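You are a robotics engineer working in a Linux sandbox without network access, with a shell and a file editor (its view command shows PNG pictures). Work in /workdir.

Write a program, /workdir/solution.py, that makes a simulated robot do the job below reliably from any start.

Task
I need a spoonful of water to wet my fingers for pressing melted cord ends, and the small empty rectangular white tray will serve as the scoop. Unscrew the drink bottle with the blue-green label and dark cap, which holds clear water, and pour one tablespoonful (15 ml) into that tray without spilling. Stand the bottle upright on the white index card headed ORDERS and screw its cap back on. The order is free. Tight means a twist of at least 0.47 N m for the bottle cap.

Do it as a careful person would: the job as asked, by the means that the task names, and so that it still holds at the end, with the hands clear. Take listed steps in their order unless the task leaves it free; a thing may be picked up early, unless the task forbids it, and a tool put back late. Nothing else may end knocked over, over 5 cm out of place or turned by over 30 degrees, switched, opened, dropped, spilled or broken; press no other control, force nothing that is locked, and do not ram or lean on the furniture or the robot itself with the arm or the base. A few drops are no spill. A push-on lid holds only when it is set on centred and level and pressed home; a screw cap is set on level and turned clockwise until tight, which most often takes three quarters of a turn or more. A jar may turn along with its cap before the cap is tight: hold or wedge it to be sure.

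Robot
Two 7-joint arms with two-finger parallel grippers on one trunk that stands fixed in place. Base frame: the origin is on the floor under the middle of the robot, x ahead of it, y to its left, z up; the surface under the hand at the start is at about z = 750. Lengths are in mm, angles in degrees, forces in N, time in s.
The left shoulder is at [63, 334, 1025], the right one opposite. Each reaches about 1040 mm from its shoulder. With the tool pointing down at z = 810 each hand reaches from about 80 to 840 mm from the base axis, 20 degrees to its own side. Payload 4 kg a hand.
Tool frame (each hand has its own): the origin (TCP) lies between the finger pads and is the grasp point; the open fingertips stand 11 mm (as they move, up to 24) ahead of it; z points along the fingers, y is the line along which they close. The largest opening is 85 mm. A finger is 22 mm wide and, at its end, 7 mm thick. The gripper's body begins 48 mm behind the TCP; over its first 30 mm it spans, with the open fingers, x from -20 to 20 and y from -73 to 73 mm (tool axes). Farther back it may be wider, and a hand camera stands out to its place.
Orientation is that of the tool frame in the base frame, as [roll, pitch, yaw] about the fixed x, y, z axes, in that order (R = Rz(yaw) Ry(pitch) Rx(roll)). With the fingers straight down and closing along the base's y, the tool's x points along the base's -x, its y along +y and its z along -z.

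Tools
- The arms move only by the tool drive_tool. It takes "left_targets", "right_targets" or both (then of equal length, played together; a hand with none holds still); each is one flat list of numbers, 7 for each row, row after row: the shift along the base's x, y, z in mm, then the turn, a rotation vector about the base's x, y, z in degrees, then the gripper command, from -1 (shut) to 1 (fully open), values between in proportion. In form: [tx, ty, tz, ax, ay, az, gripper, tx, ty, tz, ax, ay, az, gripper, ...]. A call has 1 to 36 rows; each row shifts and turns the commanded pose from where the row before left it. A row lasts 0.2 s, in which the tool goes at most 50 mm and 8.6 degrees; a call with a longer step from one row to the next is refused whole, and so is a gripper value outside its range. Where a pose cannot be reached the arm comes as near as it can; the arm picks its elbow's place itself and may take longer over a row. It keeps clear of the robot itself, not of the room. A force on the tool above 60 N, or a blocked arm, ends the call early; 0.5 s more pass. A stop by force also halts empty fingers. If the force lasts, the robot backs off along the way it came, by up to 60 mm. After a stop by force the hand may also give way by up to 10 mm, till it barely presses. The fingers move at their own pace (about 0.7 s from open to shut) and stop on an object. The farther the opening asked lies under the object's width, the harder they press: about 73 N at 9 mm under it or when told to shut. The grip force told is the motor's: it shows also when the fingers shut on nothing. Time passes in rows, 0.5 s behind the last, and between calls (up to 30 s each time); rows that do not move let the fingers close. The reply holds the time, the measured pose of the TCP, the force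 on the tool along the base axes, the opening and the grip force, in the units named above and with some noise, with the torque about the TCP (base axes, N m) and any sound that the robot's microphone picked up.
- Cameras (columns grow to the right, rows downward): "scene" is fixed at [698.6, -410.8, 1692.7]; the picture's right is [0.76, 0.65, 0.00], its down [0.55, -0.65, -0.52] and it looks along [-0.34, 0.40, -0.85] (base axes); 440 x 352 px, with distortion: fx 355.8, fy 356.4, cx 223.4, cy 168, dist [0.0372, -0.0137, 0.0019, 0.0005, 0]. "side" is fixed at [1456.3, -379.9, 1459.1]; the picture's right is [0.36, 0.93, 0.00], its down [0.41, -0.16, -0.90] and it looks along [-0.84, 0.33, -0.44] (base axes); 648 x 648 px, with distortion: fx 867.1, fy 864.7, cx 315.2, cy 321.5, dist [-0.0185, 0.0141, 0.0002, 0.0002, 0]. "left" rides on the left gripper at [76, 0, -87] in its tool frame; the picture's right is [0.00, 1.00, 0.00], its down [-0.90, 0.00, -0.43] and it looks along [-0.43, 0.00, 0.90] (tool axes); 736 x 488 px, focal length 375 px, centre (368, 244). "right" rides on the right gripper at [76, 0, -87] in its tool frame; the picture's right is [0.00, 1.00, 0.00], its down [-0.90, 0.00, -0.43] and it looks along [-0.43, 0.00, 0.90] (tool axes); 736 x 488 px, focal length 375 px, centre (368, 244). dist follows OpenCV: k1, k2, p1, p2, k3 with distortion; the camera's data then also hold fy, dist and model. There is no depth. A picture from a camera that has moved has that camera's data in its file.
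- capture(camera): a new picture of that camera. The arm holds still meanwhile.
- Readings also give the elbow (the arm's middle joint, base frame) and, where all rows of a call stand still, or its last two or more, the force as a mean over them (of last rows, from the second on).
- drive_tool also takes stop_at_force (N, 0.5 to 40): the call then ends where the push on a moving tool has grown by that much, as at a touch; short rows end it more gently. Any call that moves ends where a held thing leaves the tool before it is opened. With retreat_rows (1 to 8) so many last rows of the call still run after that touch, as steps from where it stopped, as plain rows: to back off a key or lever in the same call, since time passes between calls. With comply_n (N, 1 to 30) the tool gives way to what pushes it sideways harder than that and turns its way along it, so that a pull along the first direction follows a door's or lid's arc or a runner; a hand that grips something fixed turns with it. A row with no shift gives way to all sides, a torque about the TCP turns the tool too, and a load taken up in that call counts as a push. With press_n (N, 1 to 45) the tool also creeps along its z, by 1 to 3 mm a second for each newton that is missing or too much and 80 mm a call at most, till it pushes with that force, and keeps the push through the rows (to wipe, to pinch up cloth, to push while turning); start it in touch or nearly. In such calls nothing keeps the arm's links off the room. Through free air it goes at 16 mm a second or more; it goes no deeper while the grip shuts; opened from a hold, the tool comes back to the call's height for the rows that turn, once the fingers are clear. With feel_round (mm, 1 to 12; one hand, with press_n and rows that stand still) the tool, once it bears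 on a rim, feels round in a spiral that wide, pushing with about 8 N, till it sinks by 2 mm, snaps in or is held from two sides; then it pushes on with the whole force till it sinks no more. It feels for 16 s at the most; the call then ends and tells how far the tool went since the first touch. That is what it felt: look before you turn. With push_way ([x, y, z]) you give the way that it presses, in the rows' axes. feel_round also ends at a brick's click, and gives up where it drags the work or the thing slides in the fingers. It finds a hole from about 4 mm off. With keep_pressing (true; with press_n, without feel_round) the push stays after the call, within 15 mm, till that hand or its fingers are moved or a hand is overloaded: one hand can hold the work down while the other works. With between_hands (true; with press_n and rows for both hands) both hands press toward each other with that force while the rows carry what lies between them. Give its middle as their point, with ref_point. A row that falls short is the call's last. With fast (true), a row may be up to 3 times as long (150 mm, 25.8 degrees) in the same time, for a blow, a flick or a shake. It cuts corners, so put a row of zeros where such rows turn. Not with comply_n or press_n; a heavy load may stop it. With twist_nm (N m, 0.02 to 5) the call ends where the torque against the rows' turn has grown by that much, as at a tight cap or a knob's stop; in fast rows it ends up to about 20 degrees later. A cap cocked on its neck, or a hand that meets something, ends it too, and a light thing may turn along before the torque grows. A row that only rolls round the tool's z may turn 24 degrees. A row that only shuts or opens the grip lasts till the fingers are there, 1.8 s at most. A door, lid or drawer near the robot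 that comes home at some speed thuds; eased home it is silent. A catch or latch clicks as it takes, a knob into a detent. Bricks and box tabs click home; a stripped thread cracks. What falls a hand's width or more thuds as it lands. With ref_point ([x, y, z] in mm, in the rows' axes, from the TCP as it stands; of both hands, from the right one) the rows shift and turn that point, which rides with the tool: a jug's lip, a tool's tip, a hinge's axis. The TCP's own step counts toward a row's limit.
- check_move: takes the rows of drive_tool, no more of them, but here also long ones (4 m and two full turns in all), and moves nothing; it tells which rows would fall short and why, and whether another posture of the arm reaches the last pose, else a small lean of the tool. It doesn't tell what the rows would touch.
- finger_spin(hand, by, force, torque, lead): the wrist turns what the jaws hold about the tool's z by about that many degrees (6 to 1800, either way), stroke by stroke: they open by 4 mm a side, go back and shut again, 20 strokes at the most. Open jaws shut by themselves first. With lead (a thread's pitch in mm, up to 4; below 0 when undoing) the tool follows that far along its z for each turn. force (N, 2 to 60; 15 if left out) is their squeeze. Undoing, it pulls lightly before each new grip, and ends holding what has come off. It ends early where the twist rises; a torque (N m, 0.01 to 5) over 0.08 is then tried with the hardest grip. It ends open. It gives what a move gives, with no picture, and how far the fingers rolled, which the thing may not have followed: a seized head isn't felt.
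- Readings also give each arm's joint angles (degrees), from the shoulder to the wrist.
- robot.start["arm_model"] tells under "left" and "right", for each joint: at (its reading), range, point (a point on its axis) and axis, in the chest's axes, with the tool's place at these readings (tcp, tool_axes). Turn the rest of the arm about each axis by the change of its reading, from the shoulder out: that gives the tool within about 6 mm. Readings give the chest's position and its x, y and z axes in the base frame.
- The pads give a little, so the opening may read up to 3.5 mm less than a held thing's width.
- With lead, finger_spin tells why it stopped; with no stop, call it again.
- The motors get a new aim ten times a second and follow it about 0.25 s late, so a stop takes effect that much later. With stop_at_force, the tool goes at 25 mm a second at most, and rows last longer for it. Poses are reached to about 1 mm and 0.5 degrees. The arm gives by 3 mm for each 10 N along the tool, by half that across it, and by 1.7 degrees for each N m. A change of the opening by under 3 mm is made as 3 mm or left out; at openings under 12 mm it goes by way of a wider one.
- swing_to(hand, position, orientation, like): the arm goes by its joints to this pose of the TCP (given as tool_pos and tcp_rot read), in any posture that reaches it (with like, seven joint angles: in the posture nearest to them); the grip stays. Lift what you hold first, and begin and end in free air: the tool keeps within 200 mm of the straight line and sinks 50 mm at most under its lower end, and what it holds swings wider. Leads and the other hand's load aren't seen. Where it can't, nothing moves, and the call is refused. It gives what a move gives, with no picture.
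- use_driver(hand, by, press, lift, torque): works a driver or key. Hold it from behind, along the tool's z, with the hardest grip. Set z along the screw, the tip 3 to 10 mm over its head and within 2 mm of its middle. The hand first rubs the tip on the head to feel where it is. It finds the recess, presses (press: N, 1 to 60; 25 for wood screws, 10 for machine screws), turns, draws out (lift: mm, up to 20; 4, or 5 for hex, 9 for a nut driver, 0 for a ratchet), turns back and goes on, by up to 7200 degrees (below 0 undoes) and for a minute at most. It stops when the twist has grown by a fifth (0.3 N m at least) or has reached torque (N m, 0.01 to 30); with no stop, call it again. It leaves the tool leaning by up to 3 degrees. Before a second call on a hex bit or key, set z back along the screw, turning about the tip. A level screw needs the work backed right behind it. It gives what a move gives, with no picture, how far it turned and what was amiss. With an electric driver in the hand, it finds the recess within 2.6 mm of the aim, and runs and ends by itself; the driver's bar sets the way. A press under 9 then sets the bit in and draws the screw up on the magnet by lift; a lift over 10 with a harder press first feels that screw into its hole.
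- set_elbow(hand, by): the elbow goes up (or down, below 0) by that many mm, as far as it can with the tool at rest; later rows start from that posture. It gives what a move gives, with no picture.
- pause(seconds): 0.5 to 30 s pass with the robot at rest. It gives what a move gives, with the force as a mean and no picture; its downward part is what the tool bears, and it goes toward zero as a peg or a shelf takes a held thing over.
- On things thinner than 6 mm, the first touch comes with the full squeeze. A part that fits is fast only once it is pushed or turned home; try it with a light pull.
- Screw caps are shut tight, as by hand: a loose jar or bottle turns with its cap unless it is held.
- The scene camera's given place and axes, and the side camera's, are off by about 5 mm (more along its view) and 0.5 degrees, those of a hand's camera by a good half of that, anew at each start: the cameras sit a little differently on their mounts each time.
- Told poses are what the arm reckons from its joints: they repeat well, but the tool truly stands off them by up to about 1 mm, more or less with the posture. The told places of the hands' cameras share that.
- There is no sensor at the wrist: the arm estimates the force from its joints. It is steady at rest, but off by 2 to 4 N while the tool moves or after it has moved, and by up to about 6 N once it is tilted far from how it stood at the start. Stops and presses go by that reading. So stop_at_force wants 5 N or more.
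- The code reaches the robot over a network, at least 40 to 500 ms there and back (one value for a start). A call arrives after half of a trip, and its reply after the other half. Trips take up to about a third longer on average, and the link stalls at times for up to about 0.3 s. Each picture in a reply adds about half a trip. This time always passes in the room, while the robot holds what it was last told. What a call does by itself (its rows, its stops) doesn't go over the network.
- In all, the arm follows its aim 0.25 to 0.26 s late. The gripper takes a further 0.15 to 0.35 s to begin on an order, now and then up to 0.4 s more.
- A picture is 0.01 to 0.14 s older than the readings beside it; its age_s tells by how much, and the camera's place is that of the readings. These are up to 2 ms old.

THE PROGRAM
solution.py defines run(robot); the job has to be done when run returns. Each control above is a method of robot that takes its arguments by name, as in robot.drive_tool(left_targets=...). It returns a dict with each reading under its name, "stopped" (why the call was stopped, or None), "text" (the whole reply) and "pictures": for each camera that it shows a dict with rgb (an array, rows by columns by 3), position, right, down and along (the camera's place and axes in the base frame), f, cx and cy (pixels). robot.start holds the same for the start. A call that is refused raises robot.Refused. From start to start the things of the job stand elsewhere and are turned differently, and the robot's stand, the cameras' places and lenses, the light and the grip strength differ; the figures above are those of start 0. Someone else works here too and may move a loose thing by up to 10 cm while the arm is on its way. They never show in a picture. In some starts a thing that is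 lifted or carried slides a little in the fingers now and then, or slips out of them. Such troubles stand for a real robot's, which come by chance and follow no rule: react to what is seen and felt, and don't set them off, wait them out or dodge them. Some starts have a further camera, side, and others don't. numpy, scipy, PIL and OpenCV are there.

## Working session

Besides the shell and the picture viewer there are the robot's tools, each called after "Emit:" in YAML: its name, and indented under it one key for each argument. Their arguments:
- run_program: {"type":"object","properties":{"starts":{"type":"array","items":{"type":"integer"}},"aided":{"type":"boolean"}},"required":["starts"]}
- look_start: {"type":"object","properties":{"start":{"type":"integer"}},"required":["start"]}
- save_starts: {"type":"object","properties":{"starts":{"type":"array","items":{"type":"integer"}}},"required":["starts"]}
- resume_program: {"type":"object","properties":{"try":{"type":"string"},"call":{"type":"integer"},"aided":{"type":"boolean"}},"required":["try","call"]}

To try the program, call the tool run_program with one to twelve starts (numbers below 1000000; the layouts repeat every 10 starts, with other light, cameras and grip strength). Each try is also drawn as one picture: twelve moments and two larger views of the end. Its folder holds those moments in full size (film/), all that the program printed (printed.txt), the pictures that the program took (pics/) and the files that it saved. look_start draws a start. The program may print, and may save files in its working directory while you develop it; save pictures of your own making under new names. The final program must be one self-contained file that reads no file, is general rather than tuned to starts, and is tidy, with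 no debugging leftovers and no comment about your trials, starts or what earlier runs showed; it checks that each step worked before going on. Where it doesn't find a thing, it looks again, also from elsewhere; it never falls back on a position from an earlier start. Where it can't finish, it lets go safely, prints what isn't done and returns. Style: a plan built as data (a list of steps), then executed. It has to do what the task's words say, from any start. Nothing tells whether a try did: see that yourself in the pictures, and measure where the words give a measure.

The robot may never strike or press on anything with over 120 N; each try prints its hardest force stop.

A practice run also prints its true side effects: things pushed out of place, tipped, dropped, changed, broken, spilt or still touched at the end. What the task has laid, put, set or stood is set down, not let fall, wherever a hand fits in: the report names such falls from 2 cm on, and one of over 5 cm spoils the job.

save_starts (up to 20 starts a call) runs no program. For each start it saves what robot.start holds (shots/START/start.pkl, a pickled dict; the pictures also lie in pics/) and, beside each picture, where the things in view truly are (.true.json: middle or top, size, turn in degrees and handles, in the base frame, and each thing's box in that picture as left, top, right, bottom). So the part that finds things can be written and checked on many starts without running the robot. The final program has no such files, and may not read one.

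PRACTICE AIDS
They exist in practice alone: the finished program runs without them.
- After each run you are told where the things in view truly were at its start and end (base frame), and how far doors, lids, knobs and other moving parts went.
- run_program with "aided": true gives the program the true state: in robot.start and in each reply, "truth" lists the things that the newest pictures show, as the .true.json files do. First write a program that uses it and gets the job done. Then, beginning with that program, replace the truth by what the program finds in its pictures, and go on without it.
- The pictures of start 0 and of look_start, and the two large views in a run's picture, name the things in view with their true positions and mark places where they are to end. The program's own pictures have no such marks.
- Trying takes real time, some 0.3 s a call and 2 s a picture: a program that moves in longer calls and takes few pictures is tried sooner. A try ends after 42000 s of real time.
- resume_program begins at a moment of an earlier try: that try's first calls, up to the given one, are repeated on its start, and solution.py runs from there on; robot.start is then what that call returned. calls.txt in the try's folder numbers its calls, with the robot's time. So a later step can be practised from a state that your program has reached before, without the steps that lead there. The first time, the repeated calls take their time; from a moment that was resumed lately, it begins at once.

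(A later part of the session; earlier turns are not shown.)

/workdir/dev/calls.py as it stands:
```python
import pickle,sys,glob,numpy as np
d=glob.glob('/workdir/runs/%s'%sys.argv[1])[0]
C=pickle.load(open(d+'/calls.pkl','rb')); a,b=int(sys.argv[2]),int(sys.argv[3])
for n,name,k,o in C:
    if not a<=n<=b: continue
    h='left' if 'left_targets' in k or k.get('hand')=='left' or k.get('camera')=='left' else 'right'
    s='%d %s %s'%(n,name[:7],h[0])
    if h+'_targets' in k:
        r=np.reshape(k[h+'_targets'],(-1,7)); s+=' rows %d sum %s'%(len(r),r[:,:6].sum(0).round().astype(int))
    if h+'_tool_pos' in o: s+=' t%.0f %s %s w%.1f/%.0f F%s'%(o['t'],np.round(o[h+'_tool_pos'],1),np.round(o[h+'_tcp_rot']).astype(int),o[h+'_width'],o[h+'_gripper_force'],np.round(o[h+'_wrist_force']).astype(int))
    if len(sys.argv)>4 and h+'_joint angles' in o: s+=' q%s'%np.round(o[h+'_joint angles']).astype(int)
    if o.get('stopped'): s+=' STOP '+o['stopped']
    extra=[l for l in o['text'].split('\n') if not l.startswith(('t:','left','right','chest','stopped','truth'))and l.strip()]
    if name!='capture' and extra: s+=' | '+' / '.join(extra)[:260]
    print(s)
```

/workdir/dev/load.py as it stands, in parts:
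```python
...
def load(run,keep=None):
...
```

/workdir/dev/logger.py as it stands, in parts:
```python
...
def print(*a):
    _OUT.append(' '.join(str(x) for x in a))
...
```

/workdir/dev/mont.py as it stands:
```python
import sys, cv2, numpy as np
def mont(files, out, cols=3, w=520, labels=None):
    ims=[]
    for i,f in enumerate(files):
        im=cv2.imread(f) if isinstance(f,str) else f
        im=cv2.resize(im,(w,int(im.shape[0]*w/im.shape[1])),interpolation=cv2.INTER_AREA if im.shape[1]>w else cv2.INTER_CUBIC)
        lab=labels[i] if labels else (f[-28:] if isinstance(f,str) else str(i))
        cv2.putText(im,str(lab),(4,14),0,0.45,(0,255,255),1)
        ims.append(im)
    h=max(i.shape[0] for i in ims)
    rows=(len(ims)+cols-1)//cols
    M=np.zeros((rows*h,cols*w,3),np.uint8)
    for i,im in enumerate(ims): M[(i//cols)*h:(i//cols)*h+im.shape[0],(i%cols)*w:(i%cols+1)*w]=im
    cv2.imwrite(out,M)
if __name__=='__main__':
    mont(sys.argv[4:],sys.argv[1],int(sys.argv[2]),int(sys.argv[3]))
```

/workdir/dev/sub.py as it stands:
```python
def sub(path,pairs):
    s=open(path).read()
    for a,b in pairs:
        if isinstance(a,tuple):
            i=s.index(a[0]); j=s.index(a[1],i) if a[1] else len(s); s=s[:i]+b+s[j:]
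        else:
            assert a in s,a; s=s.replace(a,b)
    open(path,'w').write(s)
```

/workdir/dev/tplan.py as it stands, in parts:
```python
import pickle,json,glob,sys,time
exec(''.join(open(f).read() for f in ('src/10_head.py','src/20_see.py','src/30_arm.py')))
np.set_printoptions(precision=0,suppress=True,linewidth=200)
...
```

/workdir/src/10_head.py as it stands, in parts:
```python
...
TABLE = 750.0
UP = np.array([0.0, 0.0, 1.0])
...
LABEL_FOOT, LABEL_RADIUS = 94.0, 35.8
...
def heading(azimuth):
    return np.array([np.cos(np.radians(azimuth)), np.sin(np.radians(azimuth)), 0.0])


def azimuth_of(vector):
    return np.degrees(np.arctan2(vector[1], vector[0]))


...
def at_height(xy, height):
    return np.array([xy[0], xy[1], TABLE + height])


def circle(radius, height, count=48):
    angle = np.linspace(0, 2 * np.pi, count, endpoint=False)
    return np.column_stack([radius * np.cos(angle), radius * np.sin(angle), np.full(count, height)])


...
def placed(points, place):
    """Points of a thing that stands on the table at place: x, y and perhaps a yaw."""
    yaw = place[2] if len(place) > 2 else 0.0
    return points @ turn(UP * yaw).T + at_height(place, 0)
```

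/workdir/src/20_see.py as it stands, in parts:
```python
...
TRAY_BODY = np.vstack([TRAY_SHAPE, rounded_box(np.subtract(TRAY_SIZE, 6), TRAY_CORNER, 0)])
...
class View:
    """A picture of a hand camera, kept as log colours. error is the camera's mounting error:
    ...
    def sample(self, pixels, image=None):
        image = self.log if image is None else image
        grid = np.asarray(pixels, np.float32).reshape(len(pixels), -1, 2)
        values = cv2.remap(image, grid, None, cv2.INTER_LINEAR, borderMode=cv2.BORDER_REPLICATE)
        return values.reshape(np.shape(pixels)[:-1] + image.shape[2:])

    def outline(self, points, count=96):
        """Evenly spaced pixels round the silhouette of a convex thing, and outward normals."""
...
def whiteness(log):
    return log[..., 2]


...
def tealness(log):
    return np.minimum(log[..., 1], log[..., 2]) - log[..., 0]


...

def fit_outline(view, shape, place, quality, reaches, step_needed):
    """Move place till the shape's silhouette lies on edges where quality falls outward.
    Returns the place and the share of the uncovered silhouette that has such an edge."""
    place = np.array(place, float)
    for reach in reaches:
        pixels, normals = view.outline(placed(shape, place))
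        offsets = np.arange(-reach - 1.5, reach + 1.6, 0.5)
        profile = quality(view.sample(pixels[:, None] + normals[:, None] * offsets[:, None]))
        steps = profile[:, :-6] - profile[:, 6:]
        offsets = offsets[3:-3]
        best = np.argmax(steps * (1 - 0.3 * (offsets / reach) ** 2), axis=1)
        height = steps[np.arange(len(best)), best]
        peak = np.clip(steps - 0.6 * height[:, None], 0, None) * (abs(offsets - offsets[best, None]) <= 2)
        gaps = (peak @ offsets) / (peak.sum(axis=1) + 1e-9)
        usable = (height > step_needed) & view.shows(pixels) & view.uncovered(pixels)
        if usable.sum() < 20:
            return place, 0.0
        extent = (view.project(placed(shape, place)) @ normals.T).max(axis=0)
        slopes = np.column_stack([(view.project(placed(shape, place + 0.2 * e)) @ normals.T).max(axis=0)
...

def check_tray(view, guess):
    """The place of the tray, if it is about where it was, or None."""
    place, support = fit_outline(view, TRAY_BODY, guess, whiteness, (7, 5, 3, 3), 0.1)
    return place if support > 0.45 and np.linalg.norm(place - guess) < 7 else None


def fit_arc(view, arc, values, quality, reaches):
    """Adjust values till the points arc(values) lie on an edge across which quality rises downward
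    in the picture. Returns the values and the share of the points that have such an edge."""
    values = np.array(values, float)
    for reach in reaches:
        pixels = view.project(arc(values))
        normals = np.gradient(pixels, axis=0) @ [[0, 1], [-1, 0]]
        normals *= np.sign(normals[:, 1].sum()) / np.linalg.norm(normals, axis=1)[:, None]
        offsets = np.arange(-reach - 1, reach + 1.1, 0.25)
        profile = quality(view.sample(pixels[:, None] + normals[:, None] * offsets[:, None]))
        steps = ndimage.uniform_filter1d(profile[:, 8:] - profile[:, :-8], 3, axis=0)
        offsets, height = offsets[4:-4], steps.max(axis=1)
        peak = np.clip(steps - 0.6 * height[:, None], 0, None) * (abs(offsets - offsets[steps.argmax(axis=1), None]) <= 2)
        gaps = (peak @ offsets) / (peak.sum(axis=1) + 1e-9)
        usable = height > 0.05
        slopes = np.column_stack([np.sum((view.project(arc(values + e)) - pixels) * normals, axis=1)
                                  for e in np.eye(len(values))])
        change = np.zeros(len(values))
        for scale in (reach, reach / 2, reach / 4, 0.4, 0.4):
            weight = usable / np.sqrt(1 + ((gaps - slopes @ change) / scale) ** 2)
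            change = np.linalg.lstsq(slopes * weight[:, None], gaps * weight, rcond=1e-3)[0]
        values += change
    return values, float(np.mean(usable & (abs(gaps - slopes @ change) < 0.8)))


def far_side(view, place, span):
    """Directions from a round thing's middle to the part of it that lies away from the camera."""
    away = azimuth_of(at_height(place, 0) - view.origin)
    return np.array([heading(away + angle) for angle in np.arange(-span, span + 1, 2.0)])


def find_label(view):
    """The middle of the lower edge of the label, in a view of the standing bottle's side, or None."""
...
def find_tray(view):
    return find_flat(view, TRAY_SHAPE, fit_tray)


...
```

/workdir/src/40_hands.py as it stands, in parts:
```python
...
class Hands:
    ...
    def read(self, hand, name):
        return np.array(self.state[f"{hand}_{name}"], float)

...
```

View /workdir/tmp/a.png

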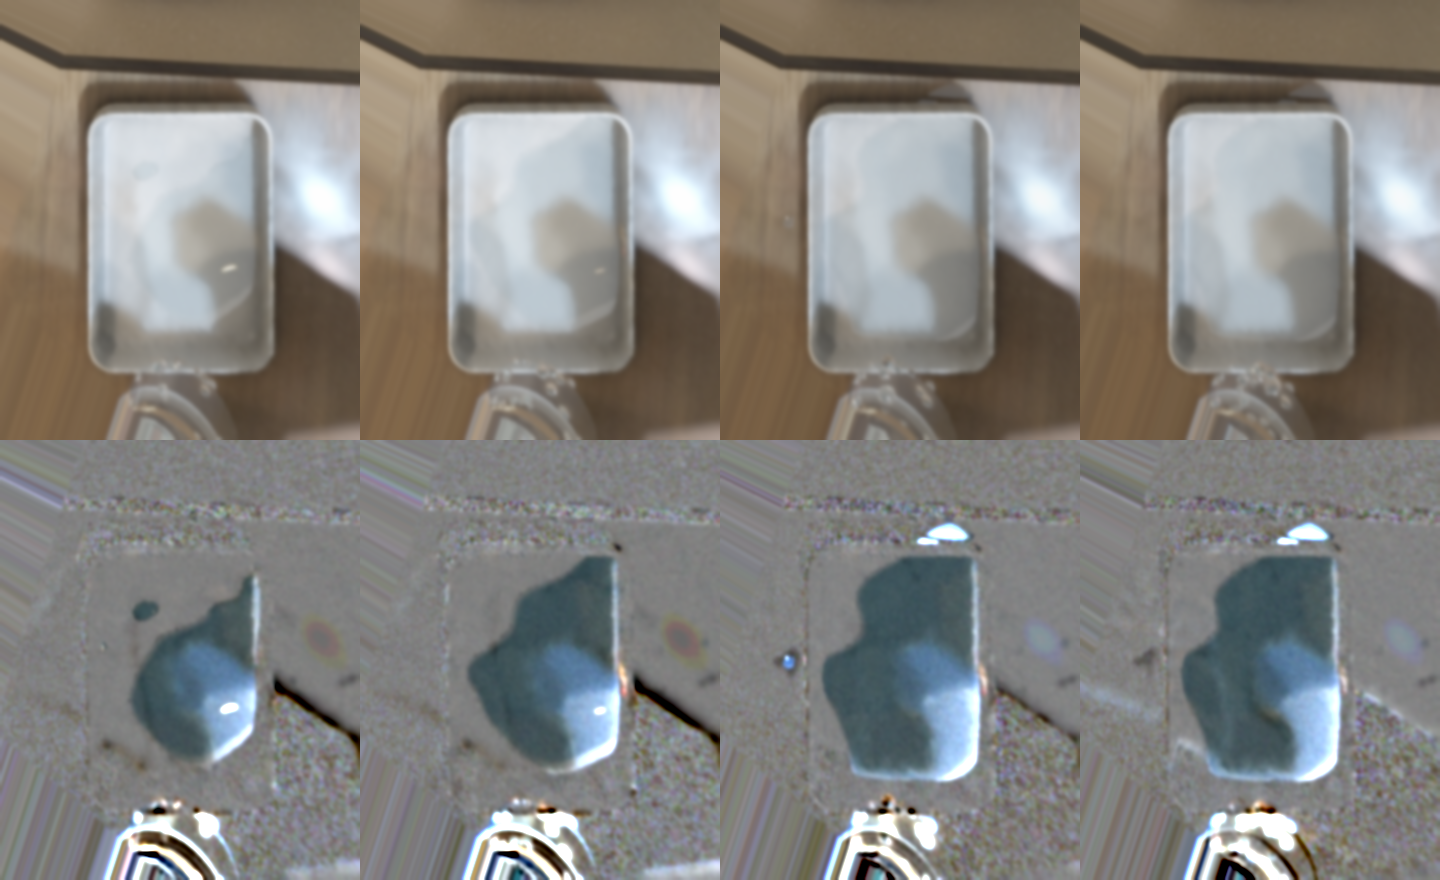

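```bash
cd /workdir && cat > tmp/b.py <<'EOF'
exec(open('/workdir/dev/load.py').read())
np.set_printoptions(precision=1,suppress=True,linewidth=200)
for s in (70,71,73,75,76,77):
    L=load('011_start%d'%s,lambda p:p['cam']=='right' and p['tag'] in('pour_round','watch_tray'))
    t=find_tray(L[0]['v']); T=L[0]['T']['bead tray']
    o=[]
    for p in L[1:]:
        place, support = fit_outline(p['v'], TRAY_BODY, t, whiteness, (7, 5, 3, 3), 0.1)
        o.append('%s%.2f/%.1f'%(p['tag'][0],support,np.linalg.norm(place-t)))
        if s==70 and p is [q for q in L if q['tag']=='pour_round'][3]:
            im=np.ascontiguousarray(p['rgb'][...,::-1]); im=cv2.resize(im,None,fx=2,fy=2)
            for pl,col in((t,(0,255,0)),(place,(0,0,255))):
                for q in p['v'].outline(placed(TRAY_BODY,pl))[0]: cv2.circle(im,tuple(np.round(q*2+0.5).astype(int)),1,col,-1)
            cv2.imwrite('tmp/a.png',im)
    print(s,t,T['centre'],T['yaw'],' '.join(o))
EOF
python3 tmp/b.py
```

```text
70 [ 499.5 -248.1   26.9] [499.0, -247.0, 759.0] -153.0 w0.67/2.9 p0.65/2.7 p0.48/2.2 p0.50/2.1 p0.31/1.4 w0.67/2.9 p0.31/1.3 w0.68/2.9 p0.31/1.2 w0.67/2.8 p0.48/1.7 p0.49/2.1 w0.67/2.8 p0.38/1.8 w0.68/2.8 p0.40/1.9 w0.68/2.9 p0.38/1.4
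71 [ 333.1 -114.7  159.3] [332.0, -115.0, 759.0] 159.0 w0.62/1.2 p0.64/1.2 p0.59/1.2 p0.60/1.4 p0.62/1.0 p0.61/1.1 p0.58/1.2 w0.66/1.2 p0.64/1.1 p0.59/1.2
73 [ 295.5 -269.7   63.9] [295.0, -270.0, 759.0] 64.0 w0.74/1.9 p0.73/1.7 p0.73/1.7 p0.74/1.7 p0.74/1.7 p0.74/1.7 p0.75/1.7 w0.75/1.8 w0.75/1.9 p0.75/1.7 p0.74/1.7
75 [ 468.8 -305.    13.1] [468.0, -304.0, 759.0] -167.0 w0.75/0.6 p0.76/0.8 p0.73/0.9 p0.71/1.0 p0.71/1.0 p0.72/1.1 w0.76/0.6 p0.73/0.9 p0.73/1.0 w0.75/0.6 p0.80/1.2 p0.76/1.8 w0.75/0.6 p0.74/1.0 p0.72/1.0 w0.75/0.6 p0.80/1.2 p0.73/1.0
76 [282.3 -15.7   3.1] [282.0, -16.0, 759.0] 3.0 w0.74/1.6 p0.72/1.7 p0.69/1.7 p0.71/1.7 p0.69/1.7 p0.69/1.6 p0.70/1.7
77 [378.1  25.6 138.4] [378.0, 26.0, 759.0] 139.0 w0.80/1.1 w0.80/1.1 p0.82/1.4 p0.82/1.4 w0.79/1.1 p0.81/1.4 p0.72/1.2 w0.79/1.0 p0.77/1.3 p0.77/1.2 p0.81/1.3
```

View /workdir/tmp/a.png

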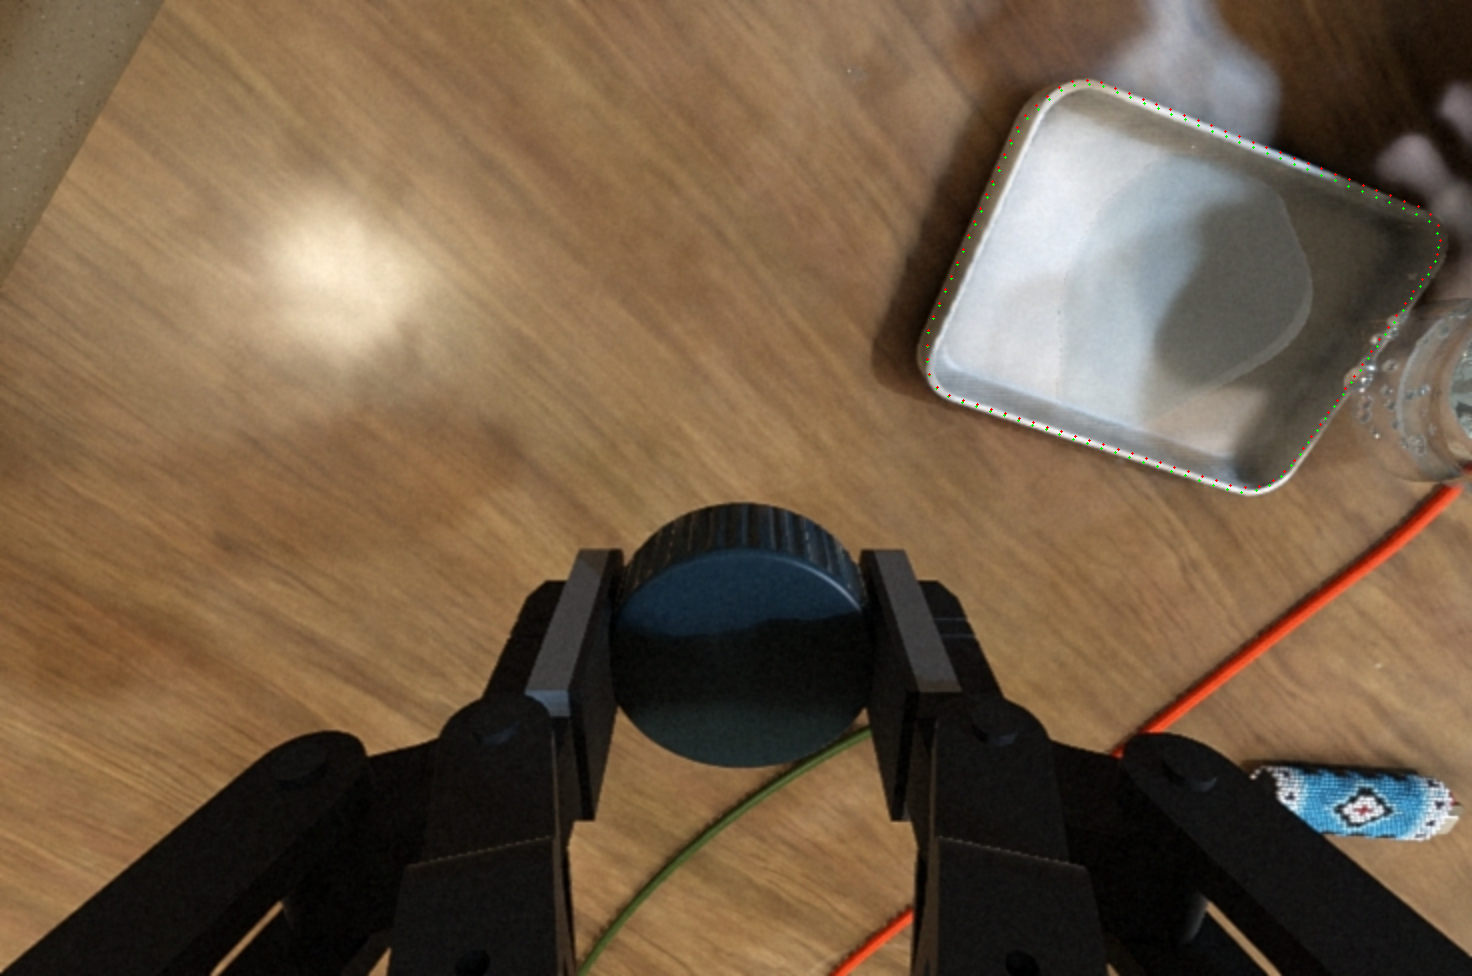

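```bash
cd /workdir && cat > tmp/mkw.py <<'EOF'
exec(open('/workdir/dev/load.py').read())
out=[]
for d in sorted(glob.glob('runs/0[01][019]_start*')):
    run=os.path.basename(d)
    if run<'009' or not glob.glob(d+'/log*.pkl'): continue
    try: L=load(run,lambda p:p['cam']=='right' and p['tag'].startswith(('pour_round','watch_tray','sip','dry')))
    except Exception as e: print(run,e); continue
    L=[p for p in L if 'bead tray' in p['T']]
    if len(L)<2: continue
    t=find_tray(L[0]['v'])
    if t is None: print(run,'no tray'); continue
    W=[p for p in L[1:] if abs(p['pose']['right'][0][2]-888)<3]
    W=W[:2]+W[2::max(1,len(W)//5)]
    E=pickle.load(open(d+'/err.pkl','rb'))['right']
    out.append((run,t,E,[{k:(cv2.imencode('.png',p[k])[1] if k=='rgb' else p[k]) for k in('rgb','position','right','down','along','f','cx','cy','tag')} for p in W]))
for k in range(0,len(out),6): pickle.dump(out[k:k+6],open('tmp/watch%02d.pkl'%k,'wb'))
print(len(out))
EOF
python3 tmp/mkw.py; cat > tmp/b.py <<'EOF'
exec(open('/workdir/dev/load.py').read())
rng=np.random.default_rng(0)
def edge_share(view,place,reach=3.0,need=0.12):
    pixels,normals=view.outline(placed(TRAY_BODY,place))
    offsets=np.arange(-reach-1.5,reach+1.6,0.5)
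    profile=whiteness(view.sample(pixels[:,None]+normals[:,None]*offsets[:,None]))
    return np.mean((profile[:,:-6]-profile[:,6:]).max(axis=1)>need)
allbad=[]
for f in sorted(glob.glob('tmp/watch*.pkl')):
  for run,t,E,W in pickle.load(open(f,'rb')):
    good=[];bad=[]
    for p in W:
        p['rgb']=cv2.imdecode(p['rgb'],1); v=View(p,E)
        pl,s=fit_outline(v,TRAY_BODY,t,whiteness,(7,5,3,3),0.1); good.append((s,edge_share(v,pl),np.linalg.norm(pl-t)))
        for k in range(40):
            g=t+np.append(rng.uniform(15,100)*heading(rng.uniform(0,360))[:2],rng.normal(0,5)*(k%2))
            pl,s=fit_outline(v,TRAY_BODY,g,whiteness,(7,5,3,3),0.1)
            if np.linalg.norm(pl-g)<7: bad.append((s,edge_share(v,pl),np.linalg.norm((g-t)[:2])))
    good=np.array(good);bad=np.array(bad+[(0,0,0)]); allbad+=list(bad)
    print(run,'true min %.2f %.2f maxd %.1f'%(*good[:,:2].min(0),good[:,2].max()),'moved max %.2f %.2f'%tuple(bad[:,:2].max(0)),'at',bad[bad[:,1].argmax(),2].round())
B=np.array(allbad); print(len(B),[(th,(B[:,1]>th).sum()) for th in(0.5,0.55,0.6,0.65,0.7)],[(th,(B[:,0]>th).sum()) for th in(0.3,0.45)])
EOF
python3 tmp/b.py
```

```text
16
010_start60 true min 0.70 0.88 maxd 1.3 moved max 0.53 0.55 at 17.0
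010_start61 true min 0.68 0.88 maxd 1.5 moved max 0.50 0.75 at 17.0
010_start62 true min 0.84 1.00 maxd 0.8 moved max 0.57 0.64 at 22.0
010_start63 true min 0.55 1.00 maxd 3.3 moved max 0.45 0.62 at 16.0
010_start64 true min 0.69 0.95 maxd 1.3 moved max 0.44 0.66 at 19.0
010_start65 true min 0.69 1.00 maxd 3.6 moved max 0.55 0.65 at 18.0
010_start66 true min 0.90 0.96 maxd 1.2 moved max 0.67 0.86 at 20.0
010_start67 true min 0.68 0.99 maxd 1.4 moved max 0.54 0.67 at 20.0
010_start68 true min 0.76 1.00 maxd 1.7 moved max 0.54 0.73 at 18.0
010_start69 true min 0.98 1.00 maxd 0.4 moved max 0.70 0.78 at 15.0
011_start70 true min 0.31 0.76 maxd 2.9 moved max 0.38 0.52 at 97.0
011_start71 true min 0.58 0.82 maxd 1.2 moved max 0.43 0.71 at 19.0
011_start73 true min 0.73 1.00 maxd 1.9 moved max 0.56 0.61 at 17.0
011_start75 true min 0.72 0.97 maxd 1.8 moved max 0.51 0.70 at 97.0
011_start76 true min 0.69 0.88 maxd 1.7 moved max 0.55 0.80 at 15.0
011_start77 true min 0.72 0.99 maxd 1.4 moved max 0.61 0.66 at 17.0
4174 [(0.5, np.int64(147)), (0.55, np.int64(96)), (0.6, np.int64(55)), (0.65, np.int64(24)), (0.7, np.int64(16))] [(0.3, np.int64(281)), (0.45, np.int64(45))]
```

```bash
cd /workdir && python3 - <<'EOF'
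import sys; sys.path.insert(0,'dev')
from sub import sub
sub('src/20_see.py',[(("def check_tray(","def fit_arc"),'''def check_tray(view, guess):
    """The place of the tray, if it is about where it was, or None."""
    place = fit_outline(view, TRAY_BODY, guess, whiteness, (7, 5, 3, 3), 0.1)[0]
    steps = steps_across(view, *view.outline(placed(TRAY_BODY, place)), whiteness, 3)[0]
    return place if np.mean(steps.max(axis=1) > 0.12) > 0.62 and np.linalg.norm(place - guess) < 7 else None


'''),
("def fit_outline(",'''def steps_across(view, pixels, normals, quality, reach):
    """How much quality falls along the normals, at offsets from the pixels up to reach; and the offsets."""
    offsets = np.arange(-reach - 1.5, reach + 1.6, 0.5)
    profile = quality(view.sample(pixels[:, None] + normals[:, None] * offsets[:, None]))
    return profile[:, :-6] - profile[:, 6:], offsets[3:-3]


def fit_outline('''),
("""        offsets = np.arange(-reach - 1.5, reach + 1.6, 0.5)
        profile = quality(view.sample(pixels[:, None] + normals[:, None] * offsets[:, None]))
        steps = profile[:, :-6] - profile[:, 6:]
        offsets = offsets[3:-3]
        best =""","""        steps, offsets = steps_across(view, pixels, normals, quality, reach)
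        best ="""),
])
EOF
cat > tmp/fit2.py <<'EOF'
import pickle,numpy as np,glob,re
from scipy import optimize
np.set_printoptions(precision=3,suppress=True,linewidth=200)
D=pickle.load(open('tmp/shares.pkl','rb')); H=pickle.load(open('tmp/H.pkl','rb')); print(H)
def raw(ml,scale=4.0,c=0.55):
    h=np.arange(20,60,0.01); return np.interp(ml,scale*(h+c*sum(np.maximum(0,1-abs(h-g)/4) for g in(30.5,50.5))),h)
# start -> H0, rounds [(peaks, shares, H after, steady)], dump
S={s:(H[s][0],[(list(D[s][0]),list(D[s][1]),H[s][1],True)],{'69':25.0,'67':20.0}.get(s)) for s in D}
DUMP={'70':13,'71':16,'75':15,'77':15}
for d in sorted(glob.glob('runs/011*')):
    R=[];pk=[];sh=[];h0=None
    for l in open(d+'/out.txt'):
        if l.startswith('water'): h=np.mean([raw(float(x)) for x in re.findall(r'[\d.]+',l)])
        elif l.startswith('unscrew'): h0=h
        elif l.startswith('  sip'): pk.append(float(l.split()[1])); sh.append(np.nan)
        elif l.startswith('  saw'): sh[-1]=float(l.split()[1])
        elif l.startswith('GAUGE'): R.append((pk,sh,h,'True' in l or d[-2:]=='70')); pk=[];sh=[]
    S[d[-2:]]=(h0,R,DUMP.get(d[-2:]))
K=list(S); idx={}; n=9
for s in K:
    for r in range(len(S[s][1])): idx[s,r]=n; n+=1
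def vol(h,x): return x[0]*(h+x[1]*sum(max(0,1-abs(h-c)/4) for c in(30.5,50.5)))
def res(x,show=False):
    sc,dip,steep,dpm,a,b,on0,slope,first=x[:9]; r=[(dip-0.8)/0.4,(sc-4.2)/0.3,first/0.3]
    for s in K:
        h0,R,dump=S[s]; V=0; v0=vol(h0,x); txt=''
        for k,(pk,sh,h,st) in enumerate(R):
            off=x[idx[s,k]]; r.append(off/(0.25 if st else 1.0)); Vs=[]
            for j,p in enumerate(pk):
                V+=np.exp((p-(on0-slope*(v0-180))-off-dpm*V+first*(j==0))/steep); Vs.append(V)
            if k==0:
                sh=np.array(sh); Vs=np.array(Vs); est=a*sh+b*sh**3; ok=(sh<0.97)&(sh>0.035)
                if s=='65': ok[-2]=False
                r+=list(((est-Vs)/(0.4+0.06*est))[ok]); txt+=' pud-model %s'%(est-Vs)[ok].round(1)
            if h: r.append((v0-vol(h,x)-V)/0.5); txt+=' | off %.2f lev %.1f mod %.1f'%(off,v0-vol(h,x),V)
        if dump: r.append((dump-V)/0.4)
        if show: print(s,'%.0f'%v0,'dump',dump,txt)
    return np.array(r)
f=optimize.least_squares(res,np.append([4.2,0.8,0.65,0.035,11.4,7.2,90.5,0.047,0],np.zeros(n-9)),loss='soft_l1'); print(f.x[:9],f.cost,len(f.fun)); res(f.x,True)
EOF
python3 tmp/fit2.py
```

```text
{'69': [np.float64(37.28446949633944), np.float64(30.25441564066861)], '64': [np.float64(37.83285120528318), np.float64(34.2271814818948)], '62': [np.float64(39.01667402752109), np.float64(36.99136463877986)], '65': [np.float64(39.12906119280775), np.float64(34.26927848256404)], '67': [np.float64(40.724191212483404), None], '61': [np.float64(42.61342487022827), np.float64(36.96883982328543)], '60': [np.float64(44.71492552065699), np.float64(40.26781402076941)], '63': [np.float64(50.25717826473374), np.float64(46.66601967765216)], '66': [np.float64(50.376067109084744), np.float64(45.7516772560202)], '68': [np.float64(50.277080889332595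), np.float64(46.30432281021645)]}
[ 3.957  0.496  0.592  0.035 10.151  8.65  90.013  0.049  0.064] 38.3234036677604 151
60 177 dump None  pud-model [ 0.4  0.7  0.7 -0.7 -0.2 -0.2 -0.6] | off -0.01 lev 17.6 mod 17.5
61 169 dump None  pud-model [-0.4 -0.5 -0.9 -0.6 -0.1  3.4] | off 0.55 lev 22.3 mod 22.2
62 154 dump None  pud-model [ 0.   0.7  0.1  1.  -0.1] | off -0.06 lev 8.0 mod 8.3
63 201 dump None  pud-model [-0.2 -1.   0.6 -0.6  0.5 -0.1 -0.2] | off -0.26 lev 16.0 mod 15.8
64 150 dump None  pud-model [ 0.2  0.6 -0.1 -0.4 -0.4 -1.6] | off -0.08 lev 14.1 mod 13.8
65 155 dump None  pud-model [-0.1  0.3  0.8 -0.2 -1.2] | off -0.04 lev 19.1 mod 19.0
66 201 dump None  pud-model [-0.4  0.2 -0.1 -0.8 -1.1 -0.1] | off -0.07 lev 20.2 mod 19.8
67 161 dump 20.0  pud-model [ 0.3  0.2  0.5 -0.1  0.9  2.4]
68 201 dump None  pud-model [-0.   0.1  0.  -1.5 -1.1 -0.4] | off 0.07 lev 17.6 mod 17.2
69 148 dump 25.0  pud-model [ 0.2  0.   0.3  0.8 -0.3] | off 0.20 lev 26.0 mod 25.5
70 181 dump 13  pud-model [ 1.2 -0.3] | off -0.01 lev 7.6 mod 7.6 | off 0.00 lev 7.8 mod 7.6 | off -0.00 lev 7.4 mod 7.6 | off -0.01 lev 11.8 mod 12.2 | off -0.00 lev 11.9 mod 12.2 | off 0.00 lev 11.9 mod 12.2 | off -0.00 lev 12.5 mod 12.2
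71 174 dump 16  pud-model [ 0.3  0.1 -0.1  0.5 -0.5] | off -0.10 lev 13.4 mod 13.6 | off -0.12 lev 14.3 mod 14.9
73 190 dump None  pud-model [0.2 0.1 0.5 0.8] | off 0.07 lev 12.7 mod 13.2 | off -0.00 lev 13.2 mod 13.2 | off -0.17 lev 15.4 mod 15.2
75 191 dump 15  pud-model [ 0.  -0.8  2.3  2.9] | off -0.50 lev 12.4 mod 11.9 | off 0.16 lev 12.6 mod 12.6 | off 0.20 lev 13.2 mod 13.3 | off 0.18 lev 13.4 mod 13.9 | off 0.07 lev 13.9 mod 14.8
76 149 dump None  pud-model [-0.  -0.2 -0.6  0.7  0. ] | off -0.16 lev 13.7 mod 13.6
77 174 dump 15  pud-model [] | off -0.00 lev -0.1 mod 0.0 | off -0.14 lev 5.5 mod 5.5 | off 0.22 lev 11.6 mod 11.6 | off 0.12 lev 13.8 mod 14.7
```

```bash
cd /workdir && cat > tmp/b.py <<'EOF'
exec(open('/workdir/dev/load.py').read())
np.set_printoptions(precision=1,suppress=True,linewidth=220)
def label2(view,label):
    middle=at_height(label,LABEL_FOOT)
    for span, reaches in ((60,(6,3)),(70, (3, 2))):
        rim = middle - LABEL_RADIUS * far_side(view, middle, span)
        shift, support = fit_arc(view, lambda by: rim + by @ np.eye(3)[:2], np.zeros(2), lambda log: -tealness(log), reaches)
        middle = middle + shift @ np.eye(3)[:2]
    return middle
for s in (70,71,73,75,76,77):
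    L=load('011_start%d'%s,lambda p:p['cam']=='left' and p['tag'] in('close_in',))
    o=[]
    for p in L:
        b=np.array(p['T']['sports drink bottle']['centre']); P=p['pose']['left']; w=heading(azimuth_of(P[1][:,2])); l=find_label(p['v']); l2=label2(p['v'],l)
        o.append([(b-P[0])@w,(l-b)@w,l[2]-TABLE-LABEL_FOOT,(l2-b)@w,(l-b)@np.cross(UP,w)])
    o=np.array(o).reshape(-1,3,5)
    print(s)
    for r in o[:5]: print('  true ahead %.1f'%(r[2,0]-55),'along3',r[:,1],'dz',r[:,2],'along2',r[:,3],'side',r[:,4])
EOF
python3 tmp/b.py; python3 - <<'EOF'
import pickle,numpy as np
C=pickle.load(open('/workdir/runs/011_start77/calls.pkl','rb'))
for n,name,k,o in C:
    if 'left_tool_pos' in o: last=o
    if n>222 and name=='capture' and k['camera']=='left':
        T={t['name']:t for t in o.get('truth',[]) if 'centre' in t and t['centre'][0]<800}
        print(n,round(last['t']),last['left_tool_pos'],[(T[x]['centre'],T[x].get('tilt')) for x in('sports drink bottle','index card') if x in T])
EOF
python3 dev/calls.py 011_start77 236 285 | cut -c1-170
```

```text
70
  true ahead -2.0 along3 [-2.2 -5.3 -5.7] dz [-1.2 -0.4 -0.4] along2 [-5.2 -6.  -6.2] side [0.6 0.7 0.4]
  true ahead 0.6 along3 [-2.9 -5.6 -6.4] dz [-1.5 -0.7 -0.1] along2 [-6.7 -6.8 -6.6] side [1.2 0.8 0.9]
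  true ahead 0.3 along3 [-2.1 -5.6 -6.2] dz [-1.5 -0.4 -0.2] along2 [-5.8 -6.3 -6.5] side [ 0.2  0.2 -0.3]
  true ahead 2.0 along3 [-3.3 -5.6 -6.3] dz [-1.2 -0.4 -0.2] along2 [-6.3 -6.3 -6.6] side [0.6 0.8 0.2]
  true ahead 3.9 along3 [-3.  -5.6 -6.2] dz [-1.1 -0.6 -0.4] along2 [-5.7 -6.6 -6.7] side [0.7 0.6 0.5]
71
  true ahead -0.3 along3 [-0.9  1.1  1.1] dz [-2.5 -3.2 -3.2] along2 [-6.8 -4.2 -2.5] side [2.5 2.  1.8]
  true ahead -0.2 along3 [-1.6  1.3  1.1] dz [-2.1 -3.4 -2.8] along2 [-6.7 -4.4 -2. ] side [1.7 1.3 1.3]
  true ahead 0.3 along3 [-1.7  0.3  0.6] dz [-2.5 -3.3 -3. ] along2 [-7.6 -5.2 -2.7] side [2.3 2.1 1.8]
73
  true ahead -0.7 along3 [4.2 0.3 0. ] dz [-2.  -0.6 -0.2] along2 [-0.8 -0.7 -0.2] side [-0.3 -0.2 -0.1]
  true ahead 2.4 along3 [6.  1.2 0.3] dz [-2.6 -1.  -0.3] along2 [-0.7 -0.5 -0.2] side [-0.6 -0.4 -0.3]
  true ahead 0.2 along3 [7.8 2.6 1.3] dz [-3.1 -1.4 -0.8] along2 [-0.5  0.   0.4] side [-0.5 -0.1 -0. ]
  true ahead 1.2 along3 [6.5 2.9 1.7] dz [-2.8 -1.7 -1. ] along2 [-0.6 -0.2  0.4] side [0.4 0.3 0.3]
75
  true ahead -1.2 along3 [-0.6  1.  -1. ] dz [ 0.9 -0.5  0.8] along2 [ 1.8  0.2 -0.2] side [1.4 1.6 1.2]
  true ahead 0.5 along3 [-1.2  1.6  0.1] dz [ 1.1 -0.9  0.1] along2 [1.6 0.  0.2] side [2.1 2.3 1.6]
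  true ahead 1.2 along3 [-1.9  1.7 -0.7] dz [ 1.1 -1.1  0.4] along2 [ 1.  -0.2 -0.2] side [1.5 1.9 1.3]
  true ahead 3.3 along3 [-1.6  1.5 -0.7] dz [ 1.1 -0.9  0.4] along2 [ 1.4 -0.  -0.2] side [1.9 1.8 1.5]
  true ahead 3.3 along3 [-1.7  2.1 -0. ] dz [ 1.3 -1.   0. ] along2 [1.8 0.3 0. ] side [1.6 1.6 1.4]
76
  true ahead -0.7 along3 [-4.2 -4.2 -2.7] dz [0.8 0.9 0.3] along2 [-2.1 -2.4 -2.3] side [0.4 0.4 0.6]
  true ahead 2.2 along3 [-4.6 -3.6 -3.5] dz [0.6 0.2 0.1] along2 [-3.  -3.1 -3.3] side [0.7 0.7 0.9]
77
  true ahead 0.2 along3 [-0.7 -1.2 -0.8] dz [-0.5 -0.4 -0.2] along2 [-2.2 -2.  -1.1] side [ 0.5 -0.2 -0.1]
  true ahead 1.0 along3 [ 1.8 -0.6 -1.3] dz [-1.3 -0.8 -0.3] along2 [-1.6 -2.  -1.7] side [0.9 0.4 0.3]
  true ahead 7.9 along3 [ 0.5  0.1 -1.1] dz [-0.9 -1.1 -0.4] along2 [-2.1 -1.9 -1.7] side [0.5 0.2 0.1]
  true ahead 7.7 along3 [ 1.6 -0.  -0.8] dz [-1.2 -1.  -0.2] along2 [-1.9 -1.9 -1. ] side [1.  0.6 0.5]
  true ahead 7.1 along3 [ 0.9 -0.5 -1. ] dz [-1.1 -0.9 -0.2] along2 [-2.1 -2.2 -1.2] side [1.1 0.8 0.6]
231 565 [412.9, 441.6, 1072.8] [([508.0, 80.0, 852.0], 0), ([415.0, 443.0, 751.0], 0)]
233 569 [441.1, 116.7, 1052.7] [([508.0, 80.0, 852.0], 0), ([415.0, 443.0, 751.0], 0)]
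235 572 [508.2, 79.6, 998.6] [([508.0, 80.0, 852.0], 0), ([415.0, 443.0, 751.0], 0)]
247 598 [377.7, 430.0, 1072.1] [([427.0, 397.0, 854.0], 4), ([411.0, 442.0, 753.0], 4)]
249 601 [412.5, 441.1, 1072.8] [([427.0, 397.0, 854.0], 4), ([411.0, 442.0, 753.0], 4)]
251 604 [392.4, 385.3, 1072.7] [([427.0, 397.0, 854.0], 4), ([411.0, 442.0, 753.0], 4)]
253 606 [432.5, 391.5, 998.5] [([427.0, 397.0, 854.0], 4), ([411.0, 442.0, 753.0], 4)]
263 626 [372.7, 430.9, 1073.0] [([402.0, 452.0, 854.0], 0), ([411.0, 442.0, 751.0], 0)]
265 628 [407.3, 442.5, 1072.4] [([402.0, 452.0, 854.0], 0), ([411.0, 442.0, 751.0], 0)]
267 631 [365.7, 438.3, 1072.8] [([402.0, 452.0, 854.0], 0), ([411.0, 442.0, 751.0], 0)]
269 633 [402.5, 451.9, 998.4] [([402.0, 452.0, 854.0], 0), ([411.0, 442.0, 751.0], 0)]
281 656 [374.5, 429.6, 1073.0] [([413.0, 443.0, 854.0], 0), ([411.0, 442.0, 751.0], 0)]
283 658 [409.2, 440.6, 1072.3] [([413.0, 443.0, 854.0], 0), ([411.0, 442.0, 751.0], 0)]
236 drive_t l rows 8 sum [  1  -1 -38   0   0   0] t575 [509.3  79.5 961.2] [-180    0  -29] w62.4/0 F[-1 -3  0]
237 drive_t l rows 3 sum [-1  0  0  0  0  0] t576 [507.7  79.3 961.4] [-180    0  -29] w62.4/0 F[-1 -2 -1]
238 drive_t l rows 3 sum [1 0 0 0 0 0] t578 [509.1  79.9 960.9] [-180    0  -29] w62.4/0 F[-2 -2  0]
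239 drive_t l rows 3 sum [0 0 0 0 0 0] t580 [508.   78.9 960.8] [-180    0  -29] w62.4/0 F[-3 -4 -1]
240 drive_t l rows 4 sum [0 0 0 0 0 0] t582 [507.9  78.8 961. ] [180   0 -29] w40.8/29 F[-3 -4  2]
241 drive_t l rows 4 sum [ 0  0 18  0  0  0] t584 [508.1  78.9 978.8] [180   0 -29] w40.8/29 F[-3 -2 -3]
242 drive_t l rows 25 sum [-92 363   0   0   0  47] t589 [416.4 443.2 978.3] [180   0  18] w40.8/29 F[-4 -1 -2]
243 drive_t l rows 22 sum [  0   0 -32   0   0   0] t593 [416.7 443.  963.8] [180   0  18] w40.8/29 F[-1 -3 -2] STOP stopped in row 13 (left hand): the force on the tool 
244 drive_t l rows 4 sum [0 0 0 0 0 0] t595 [416.4 442.5 963.5] [180   0  18] w62.9/0 F[-1 -3  0]
245 drive_t l rows 6 sum [ 0  0 86  0  0  0] t597 [ 416.7  442.2 1049.8] [180   0  18] w62.9/0 F[-3 -2  0]
246 drive_t l rows 3 sum [-39 -13  23   0   0   0] t598 [ 377.7  430.  1072.1] [180   0  18] w62.9/0 F[-3 -2  0]
247 capture l
248 drive_t l rows 3 sum [35 11  0  0  0  0] t601 [ 412.5  441.1 1072.8] [180   0  18] w62.9/0 F[-3 -1 -1]
249 capture l
250 drive_t l rows 4 sum [-20 -56   0   0   0  -8] t604 [ 392.4  385.3 1072.7] [-180    0   10] w62.9/0 F[-3 -1 -1]
251 capture l
252 drive_t l rows 6 sum [ 40   7 -74   0   0   0] t606 [432.5 391.5 998.5] [-180    0   10] w62.9/0 F[-4 -1  0]
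253 capture l
254 drive_t l rows 8 sum [ -1   0 -38   0   0   0] t609 [431.2 391.6 960.3] [-180    0   10] w62.9/0 F[-2 -1 -1]
255 drive_t l rows 3 sum [0 0 1 0 0 0] t611 [431.4 391.7 960.6] [180   0   9] w62.9/0 F[-1 -1 -1]
256 drive_t l rows 4 sum [0 0 0 0 0 0] t613 [431.4 391.7 960.7] [180   0   9] w41.3/32 F[-1 -1  0]
257 drive_t l rows 4 sum [ 0  0 18  0  0  0] t615 [432.3 391.8 979.4] [180   0   9] w41.3/32 F[-1 -2 -3]
258 drive_t l rows 5 sum [-20  51  -1   0   0   9] t617 [411.1 442.9 978.1] [-180    0   18] w41.3/32 F[-3 -2 -3]
259 drive_t l rows 22 sum [  0   0 -32   0   0   0] t620 [411.9 442.2 963. ] [-180    0   18] w41.3/32 F[-1 -2 -3] STOP stopped in row 13 (left hand): the force on the to
260 drive_t l rows 4 sum [0 0 0 0 0 0] t622 [411.9 442.3 962.9] [-180    0   18] w62.1/0 F[-1 -2  0]
261 drive_t l rows 6 sum [ 0  0 87  0  0  0] t624 [ 411.3  442.  1049.5] [-180    0   18] w62.1/0 F[-3 -2 -1]
262 drive_t l rows 3 sum [-39 -11  23   0   0   0] t626 [ 372.7  430.9 1073. ] [-180    0   18] w62.1/0 F[-1 -1  0]
263 capture l
264 drive_t l rows 3 sum [35 11  0  0  0  0] t628 [ 407.3  442.5 1072.4] [-180    0   18] w62.1/0 F[-3 -3 -1]
265 capture l
266 drive_t l rows 3 sum [-42  -4   0   0   0   2] t631 [ 365.7  438.3 1072.8] [-180    0   20] w62.1/0 F[-3 -2  0]
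267 capture l
268 drive_t l rows 6 sum [ 38  14 -74   0   0   0] t633 [402.5 451.9 998.4] [-180    0   20] w62.1/0 F[-2 -1  0]
269 capture l
270 drive_t l rows 8 sum [ -2  -1 -38   0   0   0] t636 [401.  451.8 960.3] [-180    0   20] w62.1/0 F[-2 -2  0]
271 drive_t l rows 3 sum [ 0 -1  1  0  0  0] t638 [401.  451.4 961.3] [-180    0   20] w62.1/0 F[-2 -1 -1]
272 drive_t l rows 3 sum [0 0 0 0 0 0] t640 [400.6 450.9 961.3] [180   0  20] w62.1/0 F[-3 -1 -1]
273 drive_t l rows 3 sum [1 0 0 0 0 0] t641 [401.9 451.  961.1] [180   0  20] w62.1/0 F[-3 -1 -1]
274 drive_t l rows 4 sum [0 0 0 0 0 0] t643 [401.8 451.1 960.9] [-180    0   20] w40.8/29 F[-3 -1 -1]
275 drive_t l rows 4 sum [ 0  0 18  0  0  0] t645 [401.9 450.9 979.2] [-180    0   20] w40.8/29 F[-3 -2 -2]
276 drive_t l rows 2 sum [11 -9  0  0  0 -2] t646 [412.8 442.2 978.9] [-180    0   18] w40.8/29 F[-3 -2 -2]
277 drive_t l rows 22 sum [  0   0 -32   0   0   0] t650 [412.5 441.9 961.1] [-180    0   18] w40.8/29 F[-2 -1 -2] STOP stopped in row 15 (left hand): the force on the to
278 drive_t l rows 4 sum [0 0 0 0 0 0] t652 [412.8 442.  961.2] [-180    0   18] w62.9/0 F[-3 -1  0]
279 drive_t l rows 6 sum [ 0  0 89  0  0  0] t654 [ 412.4  441.9 1049.9] [-180    0   18] w62.9/0 F[-2 -2 -1]
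280 drive_t l rows 3 sum [-38 -12  23   0   0   0] t656 [ 374.5  429.6 1073. ] [-180    0   17] w62.9/0 F[-2  0 -2]
281 capture l
282 drive_t l rows 3 sum [35 11  0  0  0  0] t658 [ 409.2  440.6 1072.3] [-180    0   17] w62.9/0 F[-2 -2  0]
283 capture l
284 drive_t r rows 2 sum [0 0 0 0 0 0] t660 [ 419.7 -399.7 1129.7] [-180    0    0] w62.4/0 F[1 0 1]
285 drive_t l rows 5 sum [ 11 -11  57   0   0 -18] t662 [ 420.2  430.2 1130.1] [-180    0    0] w62.9/0 F[-2 -2 -2]
```

```bash
cd /workdir && python3 - <<'EOF'
import pickle,numpy as np,glob
np.set_printoptions(precision=1,suppress=True,linewidth=200)
for d in sorted(glob.glob('runs/0*')):
    try: C=pickle.load(open(d+'/calls.pkl','rb'))
    except Exception: continue
    want=None
    for i,(n,name,k,o) in enumerate(C):
        if 'left_tool_pos' in o: last=o
        if 'stop_at_force' in k and 'left_targets' in k and abs(o['left_width']-41)<3:
            r=np.reshape(C[i-1][2]['left_targets'],(-1,7))[:,:6].sum(0); want=(np.array(o['left_tool_pos']),o['left_tcp_rot'][2],r[[0,1,5]],o['left_gripper_force'],o['left_width'])
        elif want and name=='capture':
            T={t['name']:t for t in o.get('truth',[]) if 'centre' in t and t['centre'][0]<800}
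            if 'sports drink bottle' in T:
                b=T['sports drink bottle']; dd=np.array(b['centre'][:2])-want[0][:2]; a=np.radians(want[1])
                print(d[5:],'stop z %.1f'%(want[0][2]-750),'off fwd %.0f side %.0f'%(dd@[np.cos(a),np.sin(a)],dd@[-np.sin(a),np.cos(a)]),'tilt',b['tilt'],'carry',want[2],'F',want[3:],'yaw',want[1]); want=None
EOF
```

```text
007_start31 stop z 213.0 off fwd -0 side -0 tilt 0 carry [0. 0. 0.] F (39.3, 40.4) yaw 0.0Traceback (most recent call last):
  File "<stdin>", line 10, in <module>
KeyError: 'left_targets'
```

```bash
cd /workdir && cat > dev/carries.py <<'EOF'
import pickle,numpy as np,glob,sys
np.set_printoptions(precision=0,suppress=True,linewidth=200)
for d in sorted(glob.glob('runs/%s'%sys.argv[1])):
    try: C=pickle.load(open(d+'/calls.pkl','rb'))
    except Exception: continue
    want=None
    for i,(n,name,k,o) in enumerate(C):
        if 'stop_at_force' in k and 'left_targets' in k and abs(o['left_width']-41)<3 and 'left_targets' in C[i-1][2]:
            r=np.reshape(C[i-1][2]['left_targets'],(-1,7))[:,:6].sum(0); want=(np.array(o['left_tool_pos']),o['left_tcp_rot'][2],r[[0,1,5]],o['left_gripper_force'],o['left_width'])
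        elif want and name=='capture':
            T={t['name']:t for t in o.get('truth',[]) if 'centre' in t and t['centre'][0]<800}
            if 'sports drink bottle' in T:
                b=T['sports drink bottle']; dd=np.array(b['centre'][:2])-want[0][:2]; a=np.radians(want[1])
                print(d[5:],'stop z %.1f'%(want[0][2]-750),'off fwd %.0f side %.0f'%(dd@[np.cos(a),np.sin(a)],dd@[-np.sin(a),np.cos(a)]),'tilt',b['tilt'],'carry',want[2],'F',want[3:],'yaw',want[1]); want=None
EOF
python3 dev/carries.py '0*'
```

```text
007_start31 stop z 213.0 off fwd -0 side -0 tilt 0 carry [0. 0. 0.] F (39.3, 40.4) yaw 0.0
009_start50 stop z 213.4 off fwd 3 side -1 tilt 0 carry [-101.  451.   47.] F (28.4, 40.3) yaw 4.7
009_start51 stop z 214.1 off fwd -3 side 36 tilt 0 carry [-68. 298.  33.] F (26.4, 40.9) yaw 1.6
009_start51 stop z 210.9 off fwd 1 side -3 tilt 0 carry [  3. -37.  -5.] F (25.6, 40.3) yaw 2.0
009_start52 stop z 212.8 off fwd -1 side 1 tilt 0 carry [-86. 241.  26.] F (42.7, 40.8) yaw -6.2
009_start53 stop z 212.8 off fwd 1 side 1 tilt 0 carry [-120.  302.   30.] F (47.6, 40.9) yaw -9.4
009_start54 stop z 212.9 off fwd -0 side 1 tilt 0 carry [-165.   89.   -5.] F (43.5, 40.9) yaw -44.7
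009_start55 stop z 214.0 off fwd -1 side -1 tilt 0 carry [-90. 424.  43.] F (37.7, 40.9) yaw -1.4
009_start57 stop z 213.5 off fwd 1 side -1 tilt 0 carry [-86. 342.  45.] F (35.2, 40.8) yaw 17.8
009_start58 stop z 213.1 off fwd -3 side -1 tilt 0 carry [-81. 371.  37.] F (35.0, 40.5) yaw -1.6
009_start59 stop z 213.3 off fwd -4 side 1 tilt 0 carry [-210.   15.  -18.] F (31.6, 40.3) yaw -53.4
010_start60 stop z 213.8 off fwd -1 side 0 tilt 0 carry [-101.  457.   47.] F (37.6, 40.6) yaw 4.8
010_start61 stop z 213.0 off fwd -0 side 0 tilt 0 carry [-68. 296.  33.] F (34.8, 40.4) yaw 1.7
010_start62 stop z 213.6 off fwd 0 side 0 tilt 0 carry [-85. 242.  26.] F (37.7, 40.6) yaw -5.9
010_start63 stop z 212.8 off fwd 3 side -2 tilt 0 carry [-118.  303.   30.] F (34.0, 40.7) yaw -9.0
010_start64 stop z 214.2 off fwd -2 side 1 tilt 0 carry [-167.   89.   -5.] F (33.7, 40.8) yaw -44.5
010_start65 stop z 213.4 off fwd -1 side 5 tilt 0 carry [-94. 430.  43.] F (28.9, 40.3) yaw -1.7
010_start66 stop z 213.0 off fwd -0 side 2 tilt 0 carry [-188.  128.    8.] F (43.3, 40.5) yaw -16.9
010_start68 stop z 214.0 off fwd -1 side -3 tilt 0 carry [-83. 370.  37.] F (36.5, 40.4) yaw -1.3
010_start69 stop z 214.1 off fwd -2 side 2 tilt 0 carry [-209.    6.  -18.] F (29.5, 40.3) yaw -53.3
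011_start70 stop z 213.7 off fwd 2 side 1 tilt 0 carry [-108.  458.   48.] F (36.2, 40.7) yaw 5.4
011_start71 stop z 214.1 off fwd -3 side 0 tilt 0 carry [-74. 294.  33.] F (45.0, 40.8) yaw 1.4
011_start73 stop z 213.7 off fwd -1 side -1 tilt 0 carry [-119.  308.   30.] F (44.5, 40.4) yaw -9.4
011_start75 stop z 213.3 off fwd -1 side 0 tilt 0 carry [-98. 429.  42.] F (32.2, 40.3) yaw -1.1
011_start76 stop z 213.5 off fwd 1 side 1 tilt 0 carry [-189.  128.    8.] F (33.3, 40.5) yaw -16.8
011_start77 stop z 213.8 off fwd -4 side -47 tilt 4 carry [-92. 363.  47.] F (28.8, 40.8) yaw 17.5
011_start77 stop z 213.0 off fwd -6 side 12 tilt 0 carry [-20.  51.   9.] F (32.5, 41.3) yaw 17.7
011_start77 stop z 211.1 off fwd 1 side 1 tilt 0 carry [11. -9. -2.] F (29.2, 40.8) yaw 17.8
```

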